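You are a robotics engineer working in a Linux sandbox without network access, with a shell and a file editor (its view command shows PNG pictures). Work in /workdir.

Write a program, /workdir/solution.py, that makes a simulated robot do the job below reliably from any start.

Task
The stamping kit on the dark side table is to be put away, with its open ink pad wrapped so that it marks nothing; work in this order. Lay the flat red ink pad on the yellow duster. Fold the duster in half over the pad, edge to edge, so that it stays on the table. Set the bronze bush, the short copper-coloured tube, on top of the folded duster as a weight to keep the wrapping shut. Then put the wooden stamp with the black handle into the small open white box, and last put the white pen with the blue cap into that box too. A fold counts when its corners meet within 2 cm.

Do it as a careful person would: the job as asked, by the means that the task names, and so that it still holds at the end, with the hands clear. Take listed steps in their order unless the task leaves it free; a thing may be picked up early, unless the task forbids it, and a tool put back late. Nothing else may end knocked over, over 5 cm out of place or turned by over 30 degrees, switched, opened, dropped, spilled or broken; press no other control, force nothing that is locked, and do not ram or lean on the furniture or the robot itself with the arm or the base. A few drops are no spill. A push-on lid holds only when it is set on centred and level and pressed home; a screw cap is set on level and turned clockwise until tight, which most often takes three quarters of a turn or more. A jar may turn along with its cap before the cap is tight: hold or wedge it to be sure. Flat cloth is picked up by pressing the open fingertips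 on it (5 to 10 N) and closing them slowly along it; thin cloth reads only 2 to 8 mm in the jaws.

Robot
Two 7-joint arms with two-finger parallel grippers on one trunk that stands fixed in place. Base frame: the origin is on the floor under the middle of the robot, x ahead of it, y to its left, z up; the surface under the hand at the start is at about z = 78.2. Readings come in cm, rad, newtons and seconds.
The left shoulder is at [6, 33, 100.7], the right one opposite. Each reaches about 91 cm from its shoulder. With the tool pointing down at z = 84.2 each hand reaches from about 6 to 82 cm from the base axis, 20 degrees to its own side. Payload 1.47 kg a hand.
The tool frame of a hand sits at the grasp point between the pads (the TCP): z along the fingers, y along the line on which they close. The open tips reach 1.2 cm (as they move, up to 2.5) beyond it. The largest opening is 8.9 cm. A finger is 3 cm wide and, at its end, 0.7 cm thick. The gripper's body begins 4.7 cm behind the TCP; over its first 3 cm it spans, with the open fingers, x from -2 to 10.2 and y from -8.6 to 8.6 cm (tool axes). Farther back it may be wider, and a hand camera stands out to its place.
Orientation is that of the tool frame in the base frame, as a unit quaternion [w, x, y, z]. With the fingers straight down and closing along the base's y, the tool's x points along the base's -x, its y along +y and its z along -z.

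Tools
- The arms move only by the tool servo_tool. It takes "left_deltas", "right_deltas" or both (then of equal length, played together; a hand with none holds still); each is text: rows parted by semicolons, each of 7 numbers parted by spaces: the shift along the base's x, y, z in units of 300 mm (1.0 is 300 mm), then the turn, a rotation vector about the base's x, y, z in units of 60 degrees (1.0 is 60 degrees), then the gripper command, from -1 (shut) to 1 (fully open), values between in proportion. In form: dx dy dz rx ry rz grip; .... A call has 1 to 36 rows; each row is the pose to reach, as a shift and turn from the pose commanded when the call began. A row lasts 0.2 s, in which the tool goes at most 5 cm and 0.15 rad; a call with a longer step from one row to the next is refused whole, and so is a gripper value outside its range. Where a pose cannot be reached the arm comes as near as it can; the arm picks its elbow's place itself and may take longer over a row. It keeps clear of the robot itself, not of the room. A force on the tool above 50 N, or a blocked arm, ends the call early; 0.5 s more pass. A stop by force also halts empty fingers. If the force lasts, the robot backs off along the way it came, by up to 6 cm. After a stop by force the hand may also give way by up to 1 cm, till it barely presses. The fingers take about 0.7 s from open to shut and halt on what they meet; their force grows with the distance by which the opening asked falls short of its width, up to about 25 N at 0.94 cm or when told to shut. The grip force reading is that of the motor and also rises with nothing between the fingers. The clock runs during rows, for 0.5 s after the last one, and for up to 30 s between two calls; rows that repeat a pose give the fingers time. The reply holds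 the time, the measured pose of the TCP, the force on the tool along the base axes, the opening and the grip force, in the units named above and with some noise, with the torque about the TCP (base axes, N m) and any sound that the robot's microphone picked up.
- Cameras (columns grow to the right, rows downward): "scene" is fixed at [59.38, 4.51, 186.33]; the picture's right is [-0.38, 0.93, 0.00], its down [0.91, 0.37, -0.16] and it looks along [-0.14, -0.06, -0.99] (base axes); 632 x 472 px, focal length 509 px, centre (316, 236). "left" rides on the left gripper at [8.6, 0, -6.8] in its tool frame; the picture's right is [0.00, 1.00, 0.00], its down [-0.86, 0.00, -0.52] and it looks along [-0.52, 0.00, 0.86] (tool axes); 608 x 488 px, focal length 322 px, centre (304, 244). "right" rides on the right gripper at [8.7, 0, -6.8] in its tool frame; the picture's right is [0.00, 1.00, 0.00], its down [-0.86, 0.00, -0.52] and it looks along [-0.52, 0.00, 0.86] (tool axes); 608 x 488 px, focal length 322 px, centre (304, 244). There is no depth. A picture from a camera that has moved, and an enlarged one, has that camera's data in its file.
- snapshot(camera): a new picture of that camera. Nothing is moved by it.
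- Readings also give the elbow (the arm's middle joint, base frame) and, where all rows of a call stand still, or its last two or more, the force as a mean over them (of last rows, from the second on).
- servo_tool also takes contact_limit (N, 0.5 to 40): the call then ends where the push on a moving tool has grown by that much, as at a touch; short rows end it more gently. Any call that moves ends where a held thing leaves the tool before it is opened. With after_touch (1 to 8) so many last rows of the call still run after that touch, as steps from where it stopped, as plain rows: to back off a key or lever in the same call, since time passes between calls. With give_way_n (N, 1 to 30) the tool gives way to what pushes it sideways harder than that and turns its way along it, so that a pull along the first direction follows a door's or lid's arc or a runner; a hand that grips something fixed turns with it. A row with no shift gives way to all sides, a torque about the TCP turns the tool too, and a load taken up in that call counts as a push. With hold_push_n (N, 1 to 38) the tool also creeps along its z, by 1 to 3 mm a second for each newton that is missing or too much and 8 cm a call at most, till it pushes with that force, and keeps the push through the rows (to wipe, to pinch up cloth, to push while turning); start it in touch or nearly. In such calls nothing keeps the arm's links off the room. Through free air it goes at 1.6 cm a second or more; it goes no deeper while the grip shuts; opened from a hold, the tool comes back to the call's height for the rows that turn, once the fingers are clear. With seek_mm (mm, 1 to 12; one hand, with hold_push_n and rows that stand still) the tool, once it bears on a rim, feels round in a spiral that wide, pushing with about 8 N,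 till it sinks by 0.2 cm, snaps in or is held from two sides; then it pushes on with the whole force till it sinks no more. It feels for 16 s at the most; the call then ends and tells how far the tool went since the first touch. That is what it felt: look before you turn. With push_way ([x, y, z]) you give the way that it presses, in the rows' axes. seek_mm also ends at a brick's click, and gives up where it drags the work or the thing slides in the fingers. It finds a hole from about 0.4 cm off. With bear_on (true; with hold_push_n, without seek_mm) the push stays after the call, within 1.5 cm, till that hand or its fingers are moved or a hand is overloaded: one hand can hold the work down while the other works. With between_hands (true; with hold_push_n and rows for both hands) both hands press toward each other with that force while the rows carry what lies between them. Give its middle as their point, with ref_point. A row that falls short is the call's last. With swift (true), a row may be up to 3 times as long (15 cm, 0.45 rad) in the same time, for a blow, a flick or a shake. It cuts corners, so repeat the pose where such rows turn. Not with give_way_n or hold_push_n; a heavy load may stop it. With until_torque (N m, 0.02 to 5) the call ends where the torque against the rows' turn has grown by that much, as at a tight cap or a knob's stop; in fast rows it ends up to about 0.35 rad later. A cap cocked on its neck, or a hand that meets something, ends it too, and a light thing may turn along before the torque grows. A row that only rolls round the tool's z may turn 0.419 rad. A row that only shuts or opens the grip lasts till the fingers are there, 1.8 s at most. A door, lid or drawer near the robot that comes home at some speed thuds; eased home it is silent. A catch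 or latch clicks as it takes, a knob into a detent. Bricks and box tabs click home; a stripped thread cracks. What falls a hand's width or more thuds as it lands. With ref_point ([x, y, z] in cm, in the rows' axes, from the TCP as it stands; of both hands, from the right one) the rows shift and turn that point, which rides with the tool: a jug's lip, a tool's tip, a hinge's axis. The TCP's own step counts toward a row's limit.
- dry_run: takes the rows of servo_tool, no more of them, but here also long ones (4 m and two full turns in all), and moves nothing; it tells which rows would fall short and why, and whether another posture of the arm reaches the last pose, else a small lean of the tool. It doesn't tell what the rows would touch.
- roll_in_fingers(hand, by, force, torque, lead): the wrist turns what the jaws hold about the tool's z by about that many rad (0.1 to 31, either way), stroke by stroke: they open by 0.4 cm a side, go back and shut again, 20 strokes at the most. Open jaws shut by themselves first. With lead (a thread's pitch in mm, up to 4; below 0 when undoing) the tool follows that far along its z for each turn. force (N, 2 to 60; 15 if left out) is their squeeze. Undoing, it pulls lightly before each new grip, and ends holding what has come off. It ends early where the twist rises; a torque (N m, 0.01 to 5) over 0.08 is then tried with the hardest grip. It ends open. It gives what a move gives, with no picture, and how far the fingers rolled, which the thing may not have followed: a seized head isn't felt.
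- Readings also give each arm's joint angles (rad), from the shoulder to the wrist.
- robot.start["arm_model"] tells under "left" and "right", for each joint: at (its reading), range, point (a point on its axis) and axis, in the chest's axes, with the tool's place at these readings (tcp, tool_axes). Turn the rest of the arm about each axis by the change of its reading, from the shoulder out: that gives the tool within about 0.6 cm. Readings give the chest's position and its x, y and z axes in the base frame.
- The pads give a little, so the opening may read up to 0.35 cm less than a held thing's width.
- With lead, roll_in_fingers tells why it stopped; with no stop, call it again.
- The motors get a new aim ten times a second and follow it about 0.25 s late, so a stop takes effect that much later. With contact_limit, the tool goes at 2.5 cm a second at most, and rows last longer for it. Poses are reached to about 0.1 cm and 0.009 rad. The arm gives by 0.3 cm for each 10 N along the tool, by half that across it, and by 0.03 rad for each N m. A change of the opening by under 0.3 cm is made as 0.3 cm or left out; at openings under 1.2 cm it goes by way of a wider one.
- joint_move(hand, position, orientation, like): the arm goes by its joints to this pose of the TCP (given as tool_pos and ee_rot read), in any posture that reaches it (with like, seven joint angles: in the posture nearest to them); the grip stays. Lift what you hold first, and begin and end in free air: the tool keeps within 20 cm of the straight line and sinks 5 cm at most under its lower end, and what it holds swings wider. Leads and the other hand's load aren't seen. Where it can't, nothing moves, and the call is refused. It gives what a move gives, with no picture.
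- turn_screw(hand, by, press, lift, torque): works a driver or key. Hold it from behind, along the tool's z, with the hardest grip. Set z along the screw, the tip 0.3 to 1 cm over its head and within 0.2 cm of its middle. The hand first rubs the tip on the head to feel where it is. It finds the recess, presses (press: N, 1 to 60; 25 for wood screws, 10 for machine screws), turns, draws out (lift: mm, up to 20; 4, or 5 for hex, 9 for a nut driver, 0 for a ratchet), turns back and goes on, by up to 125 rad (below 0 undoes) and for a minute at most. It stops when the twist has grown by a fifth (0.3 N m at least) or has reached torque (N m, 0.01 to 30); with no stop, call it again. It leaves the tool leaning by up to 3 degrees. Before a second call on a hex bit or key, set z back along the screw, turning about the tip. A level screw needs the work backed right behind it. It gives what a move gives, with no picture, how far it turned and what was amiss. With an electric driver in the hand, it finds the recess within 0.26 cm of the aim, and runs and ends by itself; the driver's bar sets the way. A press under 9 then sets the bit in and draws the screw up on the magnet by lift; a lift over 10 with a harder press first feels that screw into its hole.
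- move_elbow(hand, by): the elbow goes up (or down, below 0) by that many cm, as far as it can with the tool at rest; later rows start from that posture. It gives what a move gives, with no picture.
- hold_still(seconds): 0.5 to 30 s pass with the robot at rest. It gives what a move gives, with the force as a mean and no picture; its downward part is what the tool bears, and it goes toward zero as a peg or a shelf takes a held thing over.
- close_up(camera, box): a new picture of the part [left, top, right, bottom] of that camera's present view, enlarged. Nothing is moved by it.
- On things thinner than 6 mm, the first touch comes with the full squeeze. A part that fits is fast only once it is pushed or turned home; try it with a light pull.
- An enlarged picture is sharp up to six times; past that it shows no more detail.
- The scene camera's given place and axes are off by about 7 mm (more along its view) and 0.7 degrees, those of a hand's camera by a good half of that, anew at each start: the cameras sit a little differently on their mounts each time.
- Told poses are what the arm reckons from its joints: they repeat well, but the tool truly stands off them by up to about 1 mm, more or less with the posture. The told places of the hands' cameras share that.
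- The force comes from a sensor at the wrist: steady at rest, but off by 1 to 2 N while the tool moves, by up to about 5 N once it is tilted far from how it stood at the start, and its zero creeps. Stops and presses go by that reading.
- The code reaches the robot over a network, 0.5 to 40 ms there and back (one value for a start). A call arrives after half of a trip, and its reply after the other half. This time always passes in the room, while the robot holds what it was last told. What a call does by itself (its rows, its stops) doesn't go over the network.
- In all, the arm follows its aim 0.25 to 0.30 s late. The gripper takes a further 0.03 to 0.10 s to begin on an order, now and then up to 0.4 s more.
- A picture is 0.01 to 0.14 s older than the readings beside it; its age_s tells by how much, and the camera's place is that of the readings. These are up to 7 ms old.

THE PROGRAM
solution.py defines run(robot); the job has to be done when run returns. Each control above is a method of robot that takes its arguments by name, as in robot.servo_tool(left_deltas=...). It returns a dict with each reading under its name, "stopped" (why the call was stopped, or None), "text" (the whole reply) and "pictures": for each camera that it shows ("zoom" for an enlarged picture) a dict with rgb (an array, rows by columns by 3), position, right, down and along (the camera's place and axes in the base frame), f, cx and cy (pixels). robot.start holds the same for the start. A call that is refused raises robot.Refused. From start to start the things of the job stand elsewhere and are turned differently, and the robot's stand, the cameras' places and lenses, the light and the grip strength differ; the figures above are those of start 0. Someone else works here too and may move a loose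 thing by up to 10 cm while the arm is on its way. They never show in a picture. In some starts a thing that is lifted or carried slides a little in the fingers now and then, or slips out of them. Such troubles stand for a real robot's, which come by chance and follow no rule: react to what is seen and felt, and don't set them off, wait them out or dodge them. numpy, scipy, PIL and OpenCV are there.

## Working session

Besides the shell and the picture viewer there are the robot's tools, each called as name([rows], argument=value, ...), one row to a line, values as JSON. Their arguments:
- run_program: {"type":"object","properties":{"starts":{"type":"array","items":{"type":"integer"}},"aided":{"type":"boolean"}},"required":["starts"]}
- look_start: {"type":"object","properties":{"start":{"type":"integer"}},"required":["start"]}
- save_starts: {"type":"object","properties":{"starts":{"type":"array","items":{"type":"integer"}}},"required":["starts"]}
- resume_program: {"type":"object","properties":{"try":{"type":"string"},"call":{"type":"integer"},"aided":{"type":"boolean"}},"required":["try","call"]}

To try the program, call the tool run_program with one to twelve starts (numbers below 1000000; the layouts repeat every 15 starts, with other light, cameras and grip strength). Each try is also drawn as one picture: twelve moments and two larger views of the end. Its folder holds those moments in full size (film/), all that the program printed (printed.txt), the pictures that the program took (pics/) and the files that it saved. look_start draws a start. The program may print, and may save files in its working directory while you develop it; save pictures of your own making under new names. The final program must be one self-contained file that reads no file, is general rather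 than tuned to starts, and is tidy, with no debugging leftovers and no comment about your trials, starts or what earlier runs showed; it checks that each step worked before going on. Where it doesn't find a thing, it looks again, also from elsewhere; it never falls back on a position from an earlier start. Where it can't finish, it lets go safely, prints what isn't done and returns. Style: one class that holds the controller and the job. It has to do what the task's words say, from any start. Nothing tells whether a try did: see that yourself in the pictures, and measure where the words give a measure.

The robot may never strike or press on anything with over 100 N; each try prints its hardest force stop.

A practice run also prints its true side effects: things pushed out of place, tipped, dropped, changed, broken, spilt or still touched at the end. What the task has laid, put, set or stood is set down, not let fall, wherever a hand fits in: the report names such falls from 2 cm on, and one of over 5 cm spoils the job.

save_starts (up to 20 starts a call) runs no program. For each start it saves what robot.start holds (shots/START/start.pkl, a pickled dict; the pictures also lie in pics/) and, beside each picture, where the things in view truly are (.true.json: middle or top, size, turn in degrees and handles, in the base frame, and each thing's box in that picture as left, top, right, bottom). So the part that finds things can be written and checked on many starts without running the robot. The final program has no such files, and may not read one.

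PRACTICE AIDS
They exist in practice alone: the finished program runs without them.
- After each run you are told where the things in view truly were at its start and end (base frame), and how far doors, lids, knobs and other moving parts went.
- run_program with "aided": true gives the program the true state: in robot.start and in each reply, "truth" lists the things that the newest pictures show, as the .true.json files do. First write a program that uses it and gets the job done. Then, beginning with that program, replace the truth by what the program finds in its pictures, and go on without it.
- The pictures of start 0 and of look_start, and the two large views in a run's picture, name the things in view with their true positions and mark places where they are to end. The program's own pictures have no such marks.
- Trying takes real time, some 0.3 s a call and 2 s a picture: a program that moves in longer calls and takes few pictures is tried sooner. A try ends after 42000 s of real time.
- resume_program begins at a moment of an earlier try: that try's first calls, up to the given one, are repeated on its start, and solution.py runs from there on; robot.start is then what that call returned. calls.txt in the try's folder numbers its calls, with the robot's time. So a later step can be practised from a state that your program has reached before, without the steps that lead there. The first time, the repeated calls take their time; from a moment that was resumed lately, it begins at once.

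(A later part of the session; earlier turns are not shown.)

```bash
cd /workdir && wc -l src/*.py dev/*.py && cat src/a_head.py src/b_move.py
```

```text
   173 src/a_head.py
   133 src/b_move.py
   298 src/c_see.py
   117 src/d_find.py
   267 src/e_plan.py
   264 src/f_job.py
   100 dev/base.py
    48 dev/cal.py
    10 dev/data.py
    30 dev/e1.py
    37 dev/e2.py
    36 dev/e3.py
    44 dev/e4.py
    30 dev/e5.py
    12 dev/ed.py
     5 dev/mk.py
    14 dev/mont.py
    24 dev/rec.py
    32 dev/room.py
    10 dev/scan.py
     9 dev/show.py
    30 dev/stats.py
    20 dev/tab.py
    14 dev/tbite.py
    17 dev/tfind.py
    35 dev/tplan.py
    47 dev/tsee.py
    67 dev/wrap.py
  1923 total
"""Puts the stamping kit away: wraps the ink pad in the duster, weights the wrapping with the
bush, then puts the stamp and the pen into the box.

Lengths are in cm and angles in rad. A *frame* is a 4 x 4 matrix, in base axes unless it says
otherwise. A *pose* of a hand is [x, y, z, yaw, lean x, lean y]: its yaw counts whole turns of
the wrist, and its lean is the way in which the fingers point off straight down.
"""
from collections import Counter
from contextlib import suppress
from copy import copy
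from functools import partial
from itertools import combinations, product
from types import SimpleNamespace

import cv2
import numpy as np
from scipy.optimize import least_squares
from scipy.spatial import cKDTree
from scipy.spatial.transform import Rotation


# ------------------------------------------------------------------------------------ geometry

def shift(x=0.0, y=0.0, z=0.0):
    frame = np.eye(4)
    frame[:3, 3] = x, y, z
    return frame


def turn(x=0.0, y=0.0, z=0.0):
    frame = np.eye(4)
    frame[:3, :3] = cv2.Rodrigues(np.array([x, y, z], float))[0]
    return frame


def out_of(frame, points):
    """Points given in a frame, in the axes that the frame is given in."""
    return np.asarray(points, float) @ frame[:3, :3].T + frame[:3, 3]


def into(frame, points):
    return (np.asarray(points, float) - frame[:3, 3]) @ frame[:3, :3]


def unit(vector):
    return vector / np.linalg.norm(vector)


def heading(vector):
    return np.arctan2(vector[1], vector[0])


def raised(pose, by):
    return pose + [0, 0, by, 0, 0, 0]


def prism(outline, low, high):
    heights = np.linspace(low, high, int(np.ceil((high - low) / 0.8)) + 1)
    return np.array([(x, y, z) for z in heights for x, y in outline])


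def block(length, width, low, high):
    """Points on the sides of an upright block."""
    xs, ys = (np.linspace(-side / 2, side / 2, int(1.5 * side) + 2) for side in (length, width))
    return prism([*product(xs, ys[[0, -1]]), *product(xs[[0, -1]], ys[1:-1])], low, high)


def drum(radius, low, high):
    """Points on the side of an upright cylinder."""
    angles = np.linspace(0, 2 * np.pi, 20, endpoint=False)
    return prism(radius * np.c_[np.cos(angles), np.sin(angles)], low, high)


def rod(radius, start, end, height):
    """Points on the side of a cylinder that lies along x."""
    return drum(radius, start, end)[:, ::-1] + [0, 0, height]


def ramp(value, zero, one):
    return np.clip((value - zero) / (one - zero), 0, 1)


# ----------------------------------------------------------------------------------- the robot

HANDS = ("left", "right")
CAMERAS = ("scene",) + HANDS
SIDE = {"left": 1, "right": -1}
SHOULDER = {hand: np.array([6.0, 33.0 * SIDE[hand], 100.7]) for hand in HANDS}
PARKED = {"left": np.array([29.0, 51.0, 106.0, 1.5, 0, 0]),
          "right": np.array([22.0, -21.0, 109.0, -0.2, 0, 0])}
FINGERS_DOWN = np.diag([-1.0, 1.0, -1.0, 1.0])
WIDE_OPEN = 8.9
WRIST_BEHIND, WRIST_ASIDE = 24.7, 7.6      # the wrist's centre, from the TCP
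WRIST_RANGE = 14.5, 63.4                   # its distance from the shoulder
ROLL_MARGIN = 0.15                         # kept from the ends of the last joint
SWING = 14.0                               # the room that a hand needs to turn round
FOREARM_ROOM = 11.0                        # and that the forearm likes beside the wrist
# A finger's half width and thickness, from a distance behind its tip on.
FINGER_SHAPE = ((1.5, 0.7, 0.0), (1.5, 1.3, 2.2), (1.8, 2.4, 4.6), (1.8, 3.4, 5.4),
                (1.8, 4.1, 6.0), (1.8, 5.1, 6.45))

MOST_ROWS = 36
BRISK, CAREFUL, GENTLE = 4.0, 2.5, 0.4     # the longest shift in a row
TURN_STEP = 0.12                           # the longest turn in a row
TOUCH = 2.5                                # the rise in force, in N, that counts as a touch
HOVER = 13.0                               # the TCP's height at which a hand passes over all things
LIFTS = 2.0, 3.5, 5.0, 6.5, 8.5, 10.0, 12.0
OVER_BOX = 9.5
GRASP_DEPTH = 0.7                          # how far the fingertips go past a thing's waist
LET_GO = 1.2                               # how much wider than a thing the jaws open to leave it


def tip_length(opening):
    """How far the fingertips reach beyond the TCP."""
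    return np.interp(opening, [0, 3, 5, 7, WIDE_OPEN], [2.45, 2.45, 2.23, 1.83, 1.2])


# ---------------------------------------------------------------------------------- the things

# A thing's frame lies under its middle, with x along its length. Its parts are convex, listed
# from back to front, each with its colour or None. It looks the same after a turn by `period`,
# shows best at the height `level`, and is held at the height `waist`, where it is `width` wide.
THINGS = {
    "pad": SimpleNamespace(
        parts=[(block(10, 7, 0, 1.2), "grey"), (block(8.8, 5.8, 1.3, 1.3), "red")],
        period=np.pi, level=1.3, topples=False, waist=0.7, width=7.0, wide=WIDE_OPEN, holds=[0], rounded=False),
    "bush": SimpleNamespace(
        parts=[(drum(2.2, 0, 3), "bronze"), (drum(2.2, 3, 3), "shine"),
               (drum(1.6, 3, 3), "bronze")],
        period=0.0, level=3.0, topples=True, waist=1.5, width=4.4, wide=6.6, holds=[0], rounded=False),
    "stamp": SimpleNamespace(
        parts=[(block(6, 3, 0, 2.2), None), (block(6, 3, 2.2, 2.2), "wood"),
               (drum(0.75, 2.2, 4.4), "grey"),
               (np.vstack([drum(0.75, 4.4, 4.4), drum(1.45, 5.9, 6.4), drum(1.0, 7.7, 7.7)]),
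                "grey")],
        period=np.pi, level=2.2, topples=True, waist=5.6, width=2.9, wide=5.2, holds=[0], rounded=True),
    "pen": SimpleNamespace(
        parts=[(rod(0.42, -7.1, 2.0, 0.45), "white"), (rod(0.48, 2.0, 7.1, 0.48), "blue")],
        period=2 * np.pi, level=0.5, topples=False, waist=0.45, width=1.0, wide=2.8, holds=[0, -1.5, 1.5], rounded=True),
    "box": SimpleNamespace(
        parts=[(block(15.2, 11.2, 0, 7), None), (block(16, 12, 0, 7), None),
               (block(16, 12, 7, 7), "card"), (block(15.2, 11.2, 7, 7), "hollow")],
        period=np.pi, level=7.0, topples=False),
}
BOX_INSIDE = np.array([7.6, 5.6])          # half its length and width
BOX_FLOOR, BOX_HEIGHT = 0.4, 7.0
FOR_THE_BOX = ("stamp", "pen")
CLOTH = 0.15                               # the duster's thickness
TABLE_ROUGHLY = 78.2                       # where the cameras begin to look for the table top
WALL_FITTINGS = 3.0                        # how far things stand out from the wall behind it
GOOD_MATCH = 0.4                           # the score that confirms a thing at its last place
NEW_MATCH = 0.48                           # the score that finds it at a new one
SURE_MATCH = 0.6                           # the score above which no other place is tried
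MOST_TRIES, MOST_MISHAPS = 6, 16
GOALS = ("lay the pad on the duster", "fold the duster over the pad",
         "set the bush on the duster", "put the stamp into the box", "put the pen into the box")

# ------------------------------------------------------------------------------------ the fold

FAR, NEAR = 1, -1
PAD_FROM_MIDDLE = 5.2
WRAPPED_HEIGHT = 1.6
BITE = 2.3                                 # how far from the far edge the inner finger presses
PINCH_INSET = 1.6                          # and how far from the side edge
PINCH_OPENING = BITE + 0.8
ARC = 0.42                                 # the height of the corners' way, to its length
LANDING, LANDING_HEIGHT = 1.2, 0.8         # where the fingertips let go, from the near edge
RELEASE_OPENING = 2.0


class StampKitJob:
    """Sees, plans and moves. A step that goes wrong raises RuntimeError and is tried again."""


    def __init__(self, robot):
        self.robot = robot
        self.state = dict(robot.start)
        self.asked_opening = dict.fromkeys(HANDS, WIDE_OPEN)
        self.mounts = {camera: np.zeros(6) for camera in CAMERAS}
        self.top = TABLE_ROUGHLY
        self.table = self.table_half = self.paper = self.duster = None
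        self.places = {}            # each thing's frame, as last seen
        self.load = None            # what a hand carries
        self.ink_shows = True
        self.undone = list(GOALS)
        self.shunned = []           # poses at which a move has failed

    # -------------------------------------------------------------------------------- moving

    def opening(self, hand):
        return self.state[hand + "_grip_width"]

    def tool(self, hand):
        rotation = Rotation.from_quat(np.roll(self.state[hand + "_ee_rot"], -1))
        return shift(*self.state[hand + "_tool_pos"]) @ turn(*rotation.as_rotvec())

    def pose(self, hand):
        return self.pose_of(hand, self.tool(hand), self.state[hand + "_joint angles"][6])

    @staticmethod
    def frame_of(pose):
        return shift(*pose[:3]) @ turn(pose[5], -pose[4]) @ turn(z=pose[3]) @ FINGERS_DOWN

    @staticmethod
    def pose_of(hand, frame, last_joint=0.0):
        """A tool frame's pose, with the yaw that has the last joint nearest to this angle."""
        along = frame[:3, 2]
        aside = max(np.linalg.norm(along[:2]), 1e-9)
        lean = along[:2] / aside * np.arctan2(aside, -along[2])
        yaw = heading(-(turn(-lean[1], lean[0]) @ frame)[:3, 0])
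        near = heading(frame[:3, 3] - SHOULDER[hand]) + SIDE[hand] * (np.pi + last_joint)
        return np.r_[frame[:3, 3], near + (yaw - near + np.pi) % (2 * np.pi) - np.pi, lean]

    def play(self, ways, openings=None, **options):
        """Sends each hand through its poses, a row each; tells whether a touch ended that."""
        count = len(next(iter(ways.values())))
        for first in range(0, count, MOST_ROWS):
            deltas = {}
            for hand, way in ways.items():
                now, rows = self.tool(hand), []
                for row in range(first, min(first + MOST_ROWS, count)):
                    if openings is not None:
                        self.asked_opening[hand] = np.broadcast_to(openings, count)[row]
                    frame = self.frame_of(way[row])
                    rotation = Rotation.from_matrix(frame[:3, :3] @ now[:3, :3].T).as_rotvec()
                    values = [*(frame - now)[:3, 3] / 30, *rotation / np.radians(60),
                              2 * self.asked_opening[hand] / WIDE_OPEN - 1]
                    rows.append(" ".join(f"{value:.5f}" for value in values))
                deltas[hand + "_deltas"] = "; ".join(rows)
            self.state.update(self.robot.servo_tool(**deltas, **options))
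            stop = self.state["stopped"]
            if stop and "as much as was asked" in stop:
                return True
            if stop:
                raise RuntimeError(stop)
        return False

    @staticmethod
    def in_steps(stations, step):
        """Fills in the rows between stations, each of which has one pose for each hand."""
        rows = []
        for start, end in zip(stations, stations[1:]):
            count = max(np.linalg.norm((end - start)[..., :3], axis=-1).max() / step,
                        np.linalg.norm((end - start)[..., 3:], axis=-1).max() / TURN_STEP)
            rows += list(np.linspace(start, end, int(count) + 2)[1:])
        return np.array(rows + rows[-1:])

    def move(self, ways, step=BRISK, opening=None, **options):
        """Moves hands together, in straight lines, through their poses."""
        stations = np.stack([[self.pose(hand), *way] for hand, way in ways.items()], axis=1)
        rows = self.in_steps(stations, step).swapaxes(0, 1)
        return self.play(dict(zip(ways, rows)), opening, **options)

    def feel(self, hand, pose):
        """Moves slowly to a pose, or till the hand touches something; tells whether it did."""
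        return self.move({hand: [pose]}, GENTLE, contact_limit=TOUCH)

    def set_jaws(self, hand, opening):
        self.play({hand: [self.pose(hand)] * 2}, opening)

    def hover(self, pose, height=HOVER):
        return raised(pose, max(0.0, self.top + height - pose[2]))

    def off_the_walls(self, pose):
        """The nearest pose at which the hand and the arm have room to turn."""
        spot = into(self.table, pose[:3])
        spot[0] = min(spot[0], self.table_half[0] - SWING)
        spot[1] = max(spot[1], SWING - self.table_half[1])
        return np.r_[out_of(self.table, spot), pose[3:]]

    def route(self, start, end):
        """A way between two poses on which the wrist turns only well away from the walls."""
        if np.linalg.norm((end - start)[3:]) < 0.15:
            return [start, start, end, end]
        return [start, self.off_the_walls(start), self.off_the_walls(end), end]

    def tuck_elbow(self):
        """Lifts the right elbow back over its arm if it has swung out toward the counter."""
        out = heading(self.pose("right")[:3] - SHOULDER["right"])
        if into(shift(*SHOULDER["right"]) @ turn(z=out), self.state["right_elbow"])[1] < -3:
            self.state.update(self.robot.move_elbow(hand="right", by=10))

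    def follow(self, routes, step=BRISK, opening=None):
        """Moves hands along their routes, minding the elbow before the last leg."""
        self.move({hand: route[:-1] for hand, route in routes.items()}, step, opening)
        if "right" in routes:
            self.tuck_elbow()
        self.move({hand: route[-1:] for hand, route in routes.items()}, step)

    def travel(self, goals, opening=None):
        """Takes empty hands to their poses, above all things; the other hand is parked first."""
        idle = {hand: PARKED[hand] for hand in HANDS if hand not in goals
                and np.linalg.norm(self.pose(hand) - PARKED[hand]) > 2}
        for poses, width in ((idle, None), (goals, opening)):
            if poses:
                self.follow({hand: self.route(self.hover(self.pose(hand)), pose)
                             for hand, pose in poses.items()}, opening=width)
        for hand, pose in goals.items():
            self.confirm_pose(hand, pose)

    def confirm_pose(self, hand, pose):
        error = self.pose(hand) - pose
        if np.linalg.norm(error[:3]) > 0.8 or np.linalg.norm(error[3:]) > 0.08:
            self.shunned.append(pose)
            raise RuntimeError(f"the {hand} hand did not get where it was sent")
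```

```bash
cd /workdir && cat src/c_see.py src/d_find.py
```

```text
    # ------------------------------------------------------------------------------- cameras

    def view_of(self, camera, picture):
        """A picture with its camera's place, corrected for how the camera sits on its mount."""
        mount = self.mounts[camera]
        axes = np.array([picture["right"], picture["down"], picture["along"]], float).T
        return SimpleNamespace(
            camera=camera, picture=picture, rgb=picture["rgb"], focal=picture["f"],
            centre=np.array([picture["cx"], picture["cy"]]) - 0.5,
            eye=np.array(picture["position"]) + axes @ mount[:3],
            axes=axes @ turn(*mount[3:])[:3, :3])

    @staticmethod
    def pixels(view, points):
        rays = (points - view.eye) @ view.axes
        return view.centre + view.focal * rays[..., :2] / np.maximum(rays[..., 2:], 0.3)

    @staticmethod
    def on_plane(view, pixels, height):
        rays = np.c_[(pixels - view.centre) / view.focal, np.ones(len(pixels))] @ view.axes.T
        return view.eye + rays * (height - view.eye[2]) / rays[:, 2:]

    @staticmethod
    def grid(middle, half, step):
        """Points on a level plane round a middle; rows go along x and columns along y."""
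        rows, columns = (np.arange(-n, n + 1) * step
                         for n in np.ceil(np.broadcast_to(half, 2) / step))
        x, y = np.meshgrid(rows, columns, indexing="ij")
        return middle + np.dstack([x, y, np.zeros_like(x)])

    def sample(self, view, image, grid, step):
        """The image as it would look from straight above, were all of it in the grid's plane."""
        blur = max(0.3, 0.4 * step * view.focal / (view.eye[2] - grid[0, 0, 2]))
        image = cv2.GaussianBlur(image.astype(np.float32), (0, 0), blur)
        return cv2.remap(image, self.pixels(view, grid).astype(np.float32), None, cv2.INTER_LINEAR)

    def hide(self, view, frame, parts):
        """Marks the pixels that convex parts in a frame cover as not clear."""
        for points in parts:
            outline = self.pixels(view, out_of(frame, points)).astype(np.int32)
            cv2.fillConvexPoly(view.clear, cv2.convexHull(outline), 0)

    def prepare(self, view):
        """Adds to a view which pixels the hands leave clear, and how bright the table is."""
        view.clear = np.ones(view.rgb.shape[:2], np.uint8)
        for hand in HANDS:
            blocks = self.corners(self.hand_blocks(self.opening(hand)))
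            if view.camera == "scene":
                self.hide(view, self.tool(hand), blocks)
            elif view.camera == hand:
                self.hide(view, self.tool(hand), blocks[:2 * len(FINGER_SHAPE)])
        red, green, _ = view.rgb[::4, ::4].reshape(-1, 3).T + 4.0
        brown = (green < 0.82 * red) & (green > 0.6 * red) & (red < 140)
        view.brightness = np.median(red[brown]) if brown.any() else np.median(red)
        return view

    def look(self, camera):
        return self.prepare(
            self.view_of(camera, self.robot.snapshot(camera=camera)["pictures"][camera]))

    def look_closely(self, points):
        """The part of the scene camera's view that holds these points, enlarged."""
        scene = self.view_of("scene", self.robot.start["pictures"]["scene"])
        size = np.array(scene.rgb.shape[1::-1])
        pixels = np.clip(self.pixels(scene, points), 0, size)
        extent = size * np.clip(np.max((np.ptp(pixels, axis=0) + 16) / size), 0.17, 1)
        low = np.clip((pixels.min(0) + pixels.max(0) - extent) / 2, 0, size - extent)
        reply = self.robot.close_up(camera="scene", box=[int(v) for v in (*low, *(low + extent))])
        return self.prepare(self.view_of("scene", reply["pictures"]["zoom"]))

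    # --------------------------------------------------------------------------- calibration

    def speckle_pairs(self, views, search):
        """For each two views, the pixels at which both show the same speckles of the table."""
        step, patch = 0.2, 10
        grid = self.grid([52, -5, self.top], [38, 50], step)
        square = np.ones((2 * patch + 1,) * 2, np.uint8)
        speckles, bare = [], []
        for view in views:
            image = self.sample(view, np.log(view.rgb[..., 0] + 20.0), grid, step)
            ground = cv2.medianBlur((image * 40).astype(np.uint8), 11).astype(np.float32) / 40
            darkest, lightest = cv2.erode(ground, square), cv2.dilate(ground, square)
            speckles.append(np.clip(image - ground, -0.2, 0.8))
            bare.append((lightest - darkest < 0.45) & (darkest > 2) & (ground < np.log(170)))
        pairs, reach = [], patch + int(search / step)
        for a, b in combinations(range(len(views)), 2):
            both = np.pad((bare[a] & bare[b])[reach:-reach, reach:-reach], reach)
            spots = cv2.goodFeaturesToTrack(speckles[a], 40, 0.05, 12, mask=both.astype(np.uint8))
            found = []
            for j, i in [] if spots is None else spots.reshape(-1, 2).astype(int):
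                match = cv2.matchTemplate(
                    speckles[b][i - reach:i + reach + 1, j - reach:j + reach + 1],
                    speckles[a][i - patch:i + patch + 1, j - patch:j + patch + 1],
                    cv2.TM_CCOEFF_NORMED)
                match = cv2.resize(match, None, fx=5, fy=5, interpolation=cv2.INTER_LANCZOS4)
                if match.max() > 0.7:
                    off = np.array(np.unravel_index(match.argmax(), match.shape)) - len(match) // 2
                    found.append([grid[i, j], grid[i, j] + [*(off * step / 5), 0]])
            if len(found) > 3:
                here, there = np.swapaxes(found, 0, 1)
                pairs.append((a, b, self.pixels(views[a], here), self.pixels(views[b], there)))
        return pairs

    def calibrate(self, shots, search, felt_top=None):
        """Fits the cameras' mounts and the table's height so that all shots agree."""
        def views_with(values):
            self.top = values[0] if felt_top is None else felt_top
            self.mounts = dict(zip(CAMERAS, values[1:].reshape(3, 6)))
            return [self.view_of(*shot) for shot in shots]

        def misfit(values):
            views = views_with(values)
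            gaps = [self.on_plane(views[a], here, self.top)
                    - self.on_plane(views[b], there, self.top) for a, b, here, there in pairs]
            return np.concatenate([gap[:, :2].ravel() / 0.1 for gap in gaps]
                                  + [(values - expected) / spread])

        expected = np.r_[self.top, np.zeros(18)]
        spread = np.r_[2.0, np.tile([0.3] * 3 + [0.006] * 3, 3)]
        guess = np.concatenate([[self.top], *self.mounts.values()])
        pairs = self.speckle_pairs(views_with(guess), search)
        views_with(least_squares(misfit, guess, loss="soft_l1", x_scale=spread).x)

    def measure_table(self, view):
        """Fits a rectangle to the dark brown top, and gives a bare spot in easy reach."""
        step = 0.5
        grid = self.grid([55, 0, self.top], [50, 75], step)
        colour = cv2.medianBlur(self.sample(view, view.rgb, grid, step).astype(np.uint8), 5) + 4.0
        red, green, blue = np.moveaxis(colour, 2, 0)
        brown = ((green < 0.83 * red) & (green > 0.55 * red) & (red < 1.5 * view.brightness)
                 & (blue / green > green / red - 0.03))
        brown = cv2.morphologyEx(brown.astype(np.uint8), cv2.MORPH_OPEN, np.ones((5, 5), np.uint8))
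        points = grid[self.largest(cv2.dilate(brown, np.ones((5, 5), np.uint8))) & (brown > 0)]
        if len(points) * step ** 2 < 1000:
            raise RuntimeError("the table is not in view")
        fits = [(turn(z=yaw), np.percentile(into(turn(z=yaw), points), [1, 99], axis=0))
                for yaw in np.radians(np.arange(-30, 30, 0.5))]
        axes, (low, high) = min(fits, key=lambda fit: np.prod(np.ptp(fit[1], axis=0)[:2]))
        self.table = axes @ shift(*(low + high) / 2)
        self.table_half = (high - low)[:2] / 2 + step
        room = cv2.distanceTransform(brown, cv2.DIST_L2, 3)
        handy = self.on_table(grid, 5) & (np.linalg.norm(grid[..., :2] - [42, 0], axis=2) < 19)
        return grid[handy][room[handy].argmax()]

    def on_table(self, points, margin=0.0):
        return np.all(np.abs(into(self.table, points)[..., :2]) < self.table_half - margin, -1)

    # ------------------------------------------------------------------------ finding things

    @staticmethod
    def largest(mask):
        count, labels, stats, _ = cv2.connectedComponentsWithStats(mask.astype(np.uint8))
        return labels == (1 + np.argmax(stats[1:, cv2.CC_STAT_AREA]) if count > 1 else -1)

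    @staticmethod
    def likeness(colour, rgb, brightness):
        """How much each pixel has the named colour, from 0 to 1."""
        red, green, blue = np.moveaxis(rgb + np.float32(4), 2, 0)
        ruddy, warm, light = 1 - green / red, 1 - blue / green, red / np.float32(brightness)
        yellow = ramp(warm, 0.34, 0.46) * ramp(ruddy, 0.33, 0.25) * ramp(light, 0.9, 1.3)
        return {
            "yellow": lambda: yellow,
            "red": lambda: ramp(ruddy, 0.42, 0.55) * ramp(warm, 0.3, 0.18),
            "blue": lambda: ramp(blue / red, 1.0, 1.3),
            "white": lambda: ramp(light, 1.0, 1.8) * ramp(warm, 0.36, 0.24) * ramp(ruddy, .25, .16),
            "grey": lambda: ramp(ruddy, 0.26, 0.16) * ramp(light, 2.4, 1.8),
            "wood": lambda: (ramp(light, 1.2, 1.9) * ramp(warm, 0.04, 0.14)
                             * ramp(warm, 0.55, 0.45) * ramp(ruddy, 0.4, 0.3)),
            "bronze": lambda: np.maximum(ramp(warm, 0.3, 0.42) * ramp(ruddy, 0.28, 0.36),
                                         ramp(light, 0.55, 0.35)),
            "shine": lambda: ramp(light, 1.2, 1.7) * (1 - 0.5 * yellow),
            "card": lambda: ramp(light, 1.0, 1.5) * (1 - yellow),
            "hollow": lambda: ramp(ruddy, 0.08, 0.15) * (1 - yellow),
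        }[colour]()

    @staticmethod
    def edges(image):
        """The edges' directions, as the cosine and sine of twice their angle; 0 where even."""
        image = cv2.GaussianBlur(image, (0, 0), 0.7)
        down, across = (np.atleast_3d(cv2.Sobel(image, -1, *order)) for order in ((0, 1), (1, 0)))
        field = np.dstack([(down ** 2 - across ** 2).sum(2), (2 * down * across).sum(2)])
        return field / (np.linalg.norm(field, axis=2, keepdims=True) + 0.25)

    @staticmethod
    def colours_of(parts):
        return sorted({colour for _, colour in parts if colour})

    @staticmethod
    def points_of(name):
        return np.vstack([points for points, _ in THINGS[name].parts])

    def template(self, view, parts, frame, anchor, step, size):
        """The edges and colours that a thing's parts would show on a grid round the anchor."""
        labels = np.zeros((2 * size + 1,) * 2, np.uint8)
        colours = [None] + self.colours_of(parts)
        for points, colour in parts:
            rays = out_of(frame, points) - view.eye
            flat = view.eye + rays * (anchor[2] - view.eye[2]) / rays[:, 2:]
            outline = np.round(16 * ((flat - anchor)[:, 1::-1] / step + size)).astype(np.int32)
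            cv2.fillConvexPoly(labels, cv2.convexHull(outline), 1 + colours.index(colour), shift=4)
        edges = self.edges(labels * np.float32(0.5))
        areas = np.dstack([labels == label for label in range(2, len(colours) + 1)])
        return np.float32(np.dstack([
            0.6 * edges / max(np.linalg.norm(edges, axis=2).sum(), 1),
            0.4 * areas / np.maximum(areas.sum((0, 1)), 1) / areas.shape[2]]))

    def match(self, view, name, frame, span, step, turns, count=1):
        """The best (score, frame) pairs among level shifts and turns of a thing's frame."""
        boxed = self.boxed(name, frame)     # in the box's shade only the last part stands out
        parts = THINGS[name].parts[-1:] if boxed else THINGS[name].parts
        points = out_of(frame, np.vstack([points for points, _ in parts]))
        anchor = points.mean(0) if boxed else out_of(frame, [0, 0, THINGS[name].level])
        offsets, sight = points - anchor, anchor - view.eye
        radius = (np.linalg.norm(offsets[:, :2], axis=1).max() + 1
                  + np.abs(offsets[:, 2]).max() * min(1.0, np.linalg.norm(sight[:2] / sight[2])))
        size = int(radius / step) + 1
        grid = self.grid(anchor, np.add(span, size * step), step)
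        rgb = self.sample(view, view.rgb, grid, step)
        clear = cv2.erode(self.sample(view, view.clear, grid, step), np.ones((5, 5), np.uint8))
        layers = [self.edges(np.log(rgb + 15))] + [
            2 * self.likeness(colour, rgb, view.brightness) - 1 for colour in self.colours_of(parts)]
        seen = np.float32(np.dstack(layers) * clear[..., None])
        frames = [turn(z=angle) @ shift(*-anchor) @ frame for angle in turns]
        scores = []
        for turned in frames:
            template = self.template(view, parts, shift(*anchor) @ turned, anchor, step, size)
            weights = np.abs(template).sum(2)
            shown = cv2.matchTemplate(clear, weights / max(weights.sum(), 1e-6), cv2.TM_CCORR)
            scores.append(cv2.matchTemplate(seen, template, cv2.TM_CCORR) / np.maximum(shown, 0.6))
        spots, scores, found = grid[size:-size, size:-size], np.array(scores), []
        over_box = self.in_box(spots) & (name != "box")
        possible = self.on_table(spots) & (over_box == self.on_box(name, frame))
        best = np.where(possible, scores.max(0), -1)
        for _ in range(count):
            i, j = np.unravel_index(best.argmax(), best.shape)
            found.append((best[i, j], shift(*spots[i, j]) @ frames[scores[:, i, j].argmax()]))
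            best[np.linalg.norm(spots - spots[i, j], axis=2) < 2] = -1
        return found

    def turn_step(self, name):
        return 0.8 / np.linalg.norm(self.points_of(name)[:, :2], axis=1).max()

    def refine(self, view, name, frame):
        """The (score, frame) of a thing that lies near a frame."""
        upright = abs(frame[2, 2]) > 0.7 and THINGS[name].topples
        looks_round = upright and (self.boxed(name, frame) or not THINGS[name].period)
        for span, step, spread in ((1.6, 0.2, 1.0), (0.4, 0.08, 0.33)):
            turns = [0] if looks_round else np.linspace(-spread, spread, 5) * self.turn_step(name)
            score, frame = self.match(view, name, frame, span, step, turns)[0]
        return score, frame

    def search(self, view, name, middle, span):
        """The (score, frame) of a thing anywhere round a middle, or in the box or on its rim."""
        thing, found = THINGS[name], []
        areas = [(middle, span, 0)]
        if name in FOR_THE_BOX:
            areas += [(self.places["box"][:3, 3], 13, height) for height in (BOX_FLOOR, BOX_HEIGHT)]
        for (middle, span, height), tipped in product(areas, (False, True)[:1 + thing.topples]):
            turns = np.arange(0, 2 * np.pi if tipped else thing.period + 0.01, self.turn_step(name))
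            frame = self.settled(name, shift(*middle) @ turn(x=tipped * np.pi / 2), height)
            for _, rough in self.match(view, name, frame, span, 0.3, turns, 1 if height else 3):
                rough = self.settled(name, rough, height or self.floor_under(name, rough))
                _, rough = self.match(view, name, rough, 2.5, 0.3, turns)[0]
                score, exact = self.refine(view, name, rough)
                found.append((score - 0.08 * tipped, exact))
        return max(found, key=lambda fit: fit[0])

    def in_box(self, points):
        """Which of the points lie over the box's floor."""
        if "box" not in self.places:
            return np.zeros(np.shape(points)[:-1], bool)
        return np.all(np.abs(into(self.places["box"], points)[..., :2]) < BOX_INSIDE, -1)

    def foot_height(self, name, frame):
        return out_of(frame, self.points_of(name))[:, 2].min() - self.top

    def on_box(self, name, frame):
        """Whether a thing rests on the box's floor or rim."""
        middle = out_of(frame, self.points_of(name).mean(0))
        return bool(name != "box" and self.in_box(middle) and self.foot_height(name, frame) > 0.2)

    def boxed(self, name, frame):
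        return self.on_box(name, frame) and self.foot_height(name, frame) < BOX_HEIGHT / 2

    def floor_under(self, name, frame):
        """How far above the table a thing would rest at a frame."""
        if name == "box":
            return 0.0
        if self.in_box(frame[:3, 3]):
            return BOX_FLOOR
        along, across, _ = np.abs(into(self.duster.frame, frame[:3, 3]))
        if along > self.duster.depths.mean() / 2 or across > self.duster.widths.mean() / 2:
            return 0.0
        return WRAPPED_HEIGHT if self.doubled() and across < 5 else CLOTH

    def settled(self, name, frame, height):
        """A thing's frame, lowered or raised till its foot is that far above the table."""
        return shift(z=height - self.foot_height(name, frame)) @ frame

    def find(self, view, name, anywhere=False):
        """Updates a thing's place if the view shows it, and tells whether it does."""
        if name == "duster":
            return self.find_duster(view)
        last, score, frame = self.places.get(name), -1, None
        if last is not None:
            score, frame = self.refine(view, name, last)
        if score < SURE_MATCH or self.displacement(name, last, frame) > 1:
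            area = (self.table[:3, 3], self.table_half + 8) if anywhere else (last[:3, 3], 13)
            other_score, other = self.search(view, name, *area)
            if other_score > max(score + 0.03, NEW_MATCH):
                score = other_score
                frame = other if last is None else self.aligned(name, other, last)
        if score > GOOD_MATCH:
            self.places[name] = frame
        return score > GOOD_MATCH

    @staticmethod
    def aligned(name, frame, like):
        """Of the frames in which a thing looks the same as in this one, the nearest to another."""
        angle, period = heading(like[:3, 0] @ frame[:3, :3]), THINGS[name].period
        return frame @ turn(z=period * round(angle / period) if period else angle)

    def displacement(self, name, one, other):
        """How far apart a thing's points are in two frames, seen from above."""
        points = self.points_of(name)
        return np.linalg.norm((out_of(one, points) - out_of(other, points))[:, :2], axis=1).max()

    def patch_of(self, view, colour, step):
        """The table's points in the largest patch of a colour, and whether all its rim shows."""
        grid = self.grid(self.table[:3, 3], self.table_half + 8, step)
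        rgb = self.sample(view, view.rgb, grid, step)
        square = np.ones((3, 3), np.uint8)
        mask = (self.likeness(colour, rgb, view.brightness) > 0.5) & self.on_table(grid)
        patch = self.largest(cv2.morphologyEx(mask.astype(np.uint8), cv2.MORPH_OPEN, square))
        around = cv2.dilate(patch.astype(np.uint8), square, iterations=2) > 0
        return grid[patch], np.all(self.sample(view, view.clear, grid, step)[around] > 0.5)

    def find_duster(self, view):
        """Measures the duster's outline; its frame's x points away from the robot."""
        step = 0.12
        points, whole = self.patch_of(view, "yellow", step)
        if not whole or len(points) * step ** 2 < 80:
            return False
        angle = cv2.minAreaRect(points[:, :2].astype(np.float32))[2]
        axes = turn(z=np.radians((angle + 45) % 90 - 45))
        corners = np.array([[self.corner_of(points, axes, end, hand) for end in (FAR, NEAR)]
                            for hand in HANDS])
        across = (corners[0] - corners[1]).mean(0)
        self.duster = SimpleNamespace(
            frame=shift(*corners.mean((0, 1))) @ turn(z=heading(across) - np.pi / 2),
            corners=corners, points=points[::11], area=len(points) * step ** 2,
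            depths=np.linalg.norm(corners[:, 0] - corners[:, 1], axis=1),
            widths=np.linalg.norm(corners[0] - corners[1], axis=1))
        return True

    @staticmethod
    def corner_of(points, frame, end, hand):
        return points[np.argmax(into(frame, points) @ [end, SIDE[hand], 0])]

    def lookouts(self, name):
        """Hands and poses from which to look down for a thing, over its last place first."""
        spots = [self.places[known][:3, 3] for known in (name, "box") if known in self.places]
        spots += [out_of(self.table, [x, y, 0]) for y in (0, -24, 24) for x in (-10, 12)]
        for spot in spots:
            hand = "left" if into(self.table, spot)[1] > 5 else "right"
            out = (spot - SHOULDER[hand])[:2]
            x, y = SHOULDER[hand][:2] + unit(out) * np.clip(np.linalg.norm(out) - 4, 30, 70)
            pose = np.r_[x, y, self.top + 17, heading(out) + SIDE[hand] * np.pi, 0.35 * unit(out)]
            yield hand, self.off_the_walls(pose)

    def locate(self, view, name):
        """Finds a thing in a view, or else with the hands' cameras."""
        if self.find(view, name, anywhere=True):
            return
        for hand, pose in self.lookouts(name):
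            self.travel({hand: pose}, WIDE_OPEN)
            if self.find(self.look(hand), name, anywhere=True):
                return
        raise RuntimeError(f"the {name} is nowhere to be seen")

    def look_at_table(self):
        return self.look_closely(out_of(self.table, block(*2 * self.table_half, 0, 0)))

    def survey(self):
        """With both hands parked, finds where everything is now."""
        self.travel({})
        view = self.look_at_table()
        self.paper, _ = self.patch_of(view, "white", 0.8)
        self.locate(view, "duster")
        self.ink_shows = len(self.patch_of(view, "red", 0.2)[0]) > 40
        for name in self.in_sight():
            self.locate(view, name)

    def in_sight(self):
        return ("box", "bush", "stamp", "pen") + (() if self.doubled() else ("pad",))

    def get_bearings(self):
        """Calibrates the cameras against each other, and feels for the table's height."""
        shots = [(camera, self.robot.start["pictures"][camera]) for camera in CAMERAS]
        for x, y, height, yaw in ((36, 17, 22, 1.05), (42, 15, 14, 2.6)):
            self.move({hand: [np.array([x, y * side, self.top + height, yaw * side, 0, 0])]
                       for hand, side in SIDE.items()}, opening=WIDE_OPEN)
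            shots += [(hand, self.look(hand).picture) for hand in HANDS]
        self.move({hand: [PARKED[hand]] for hand in HANDS})
        shots.append(("scene", self.look("scene").picture))
        self.calibrate(shots, 3.6)
        spot = self.measure_table(self.prepare(self.view_of(*shots[-1])))
        hand = "left" if spot[1] > 0 else "right"
        pose = self.pose_of(hand, shift(*spot) @ turn(z=SIDE[hand] * np.pi / 2) @ FINGERS_DOWN)
        self.travel({hand: self.hover(pose)}, 2.0)
        tips = tip_length(self.opening(hand))
        if self.feel(hand, raised(pose, tips + 1.2)) or not self.feel(hand, raised(pose, tips - 1.5)):
            raise RuntimeError("the table's top is not where it is seen")
        self.calibrate(shots, 1.0, felt_top=self.pose(hand)[2] - tips)
        self.measure_table(self.prepare(self.view_of(*shots[-1])))
```

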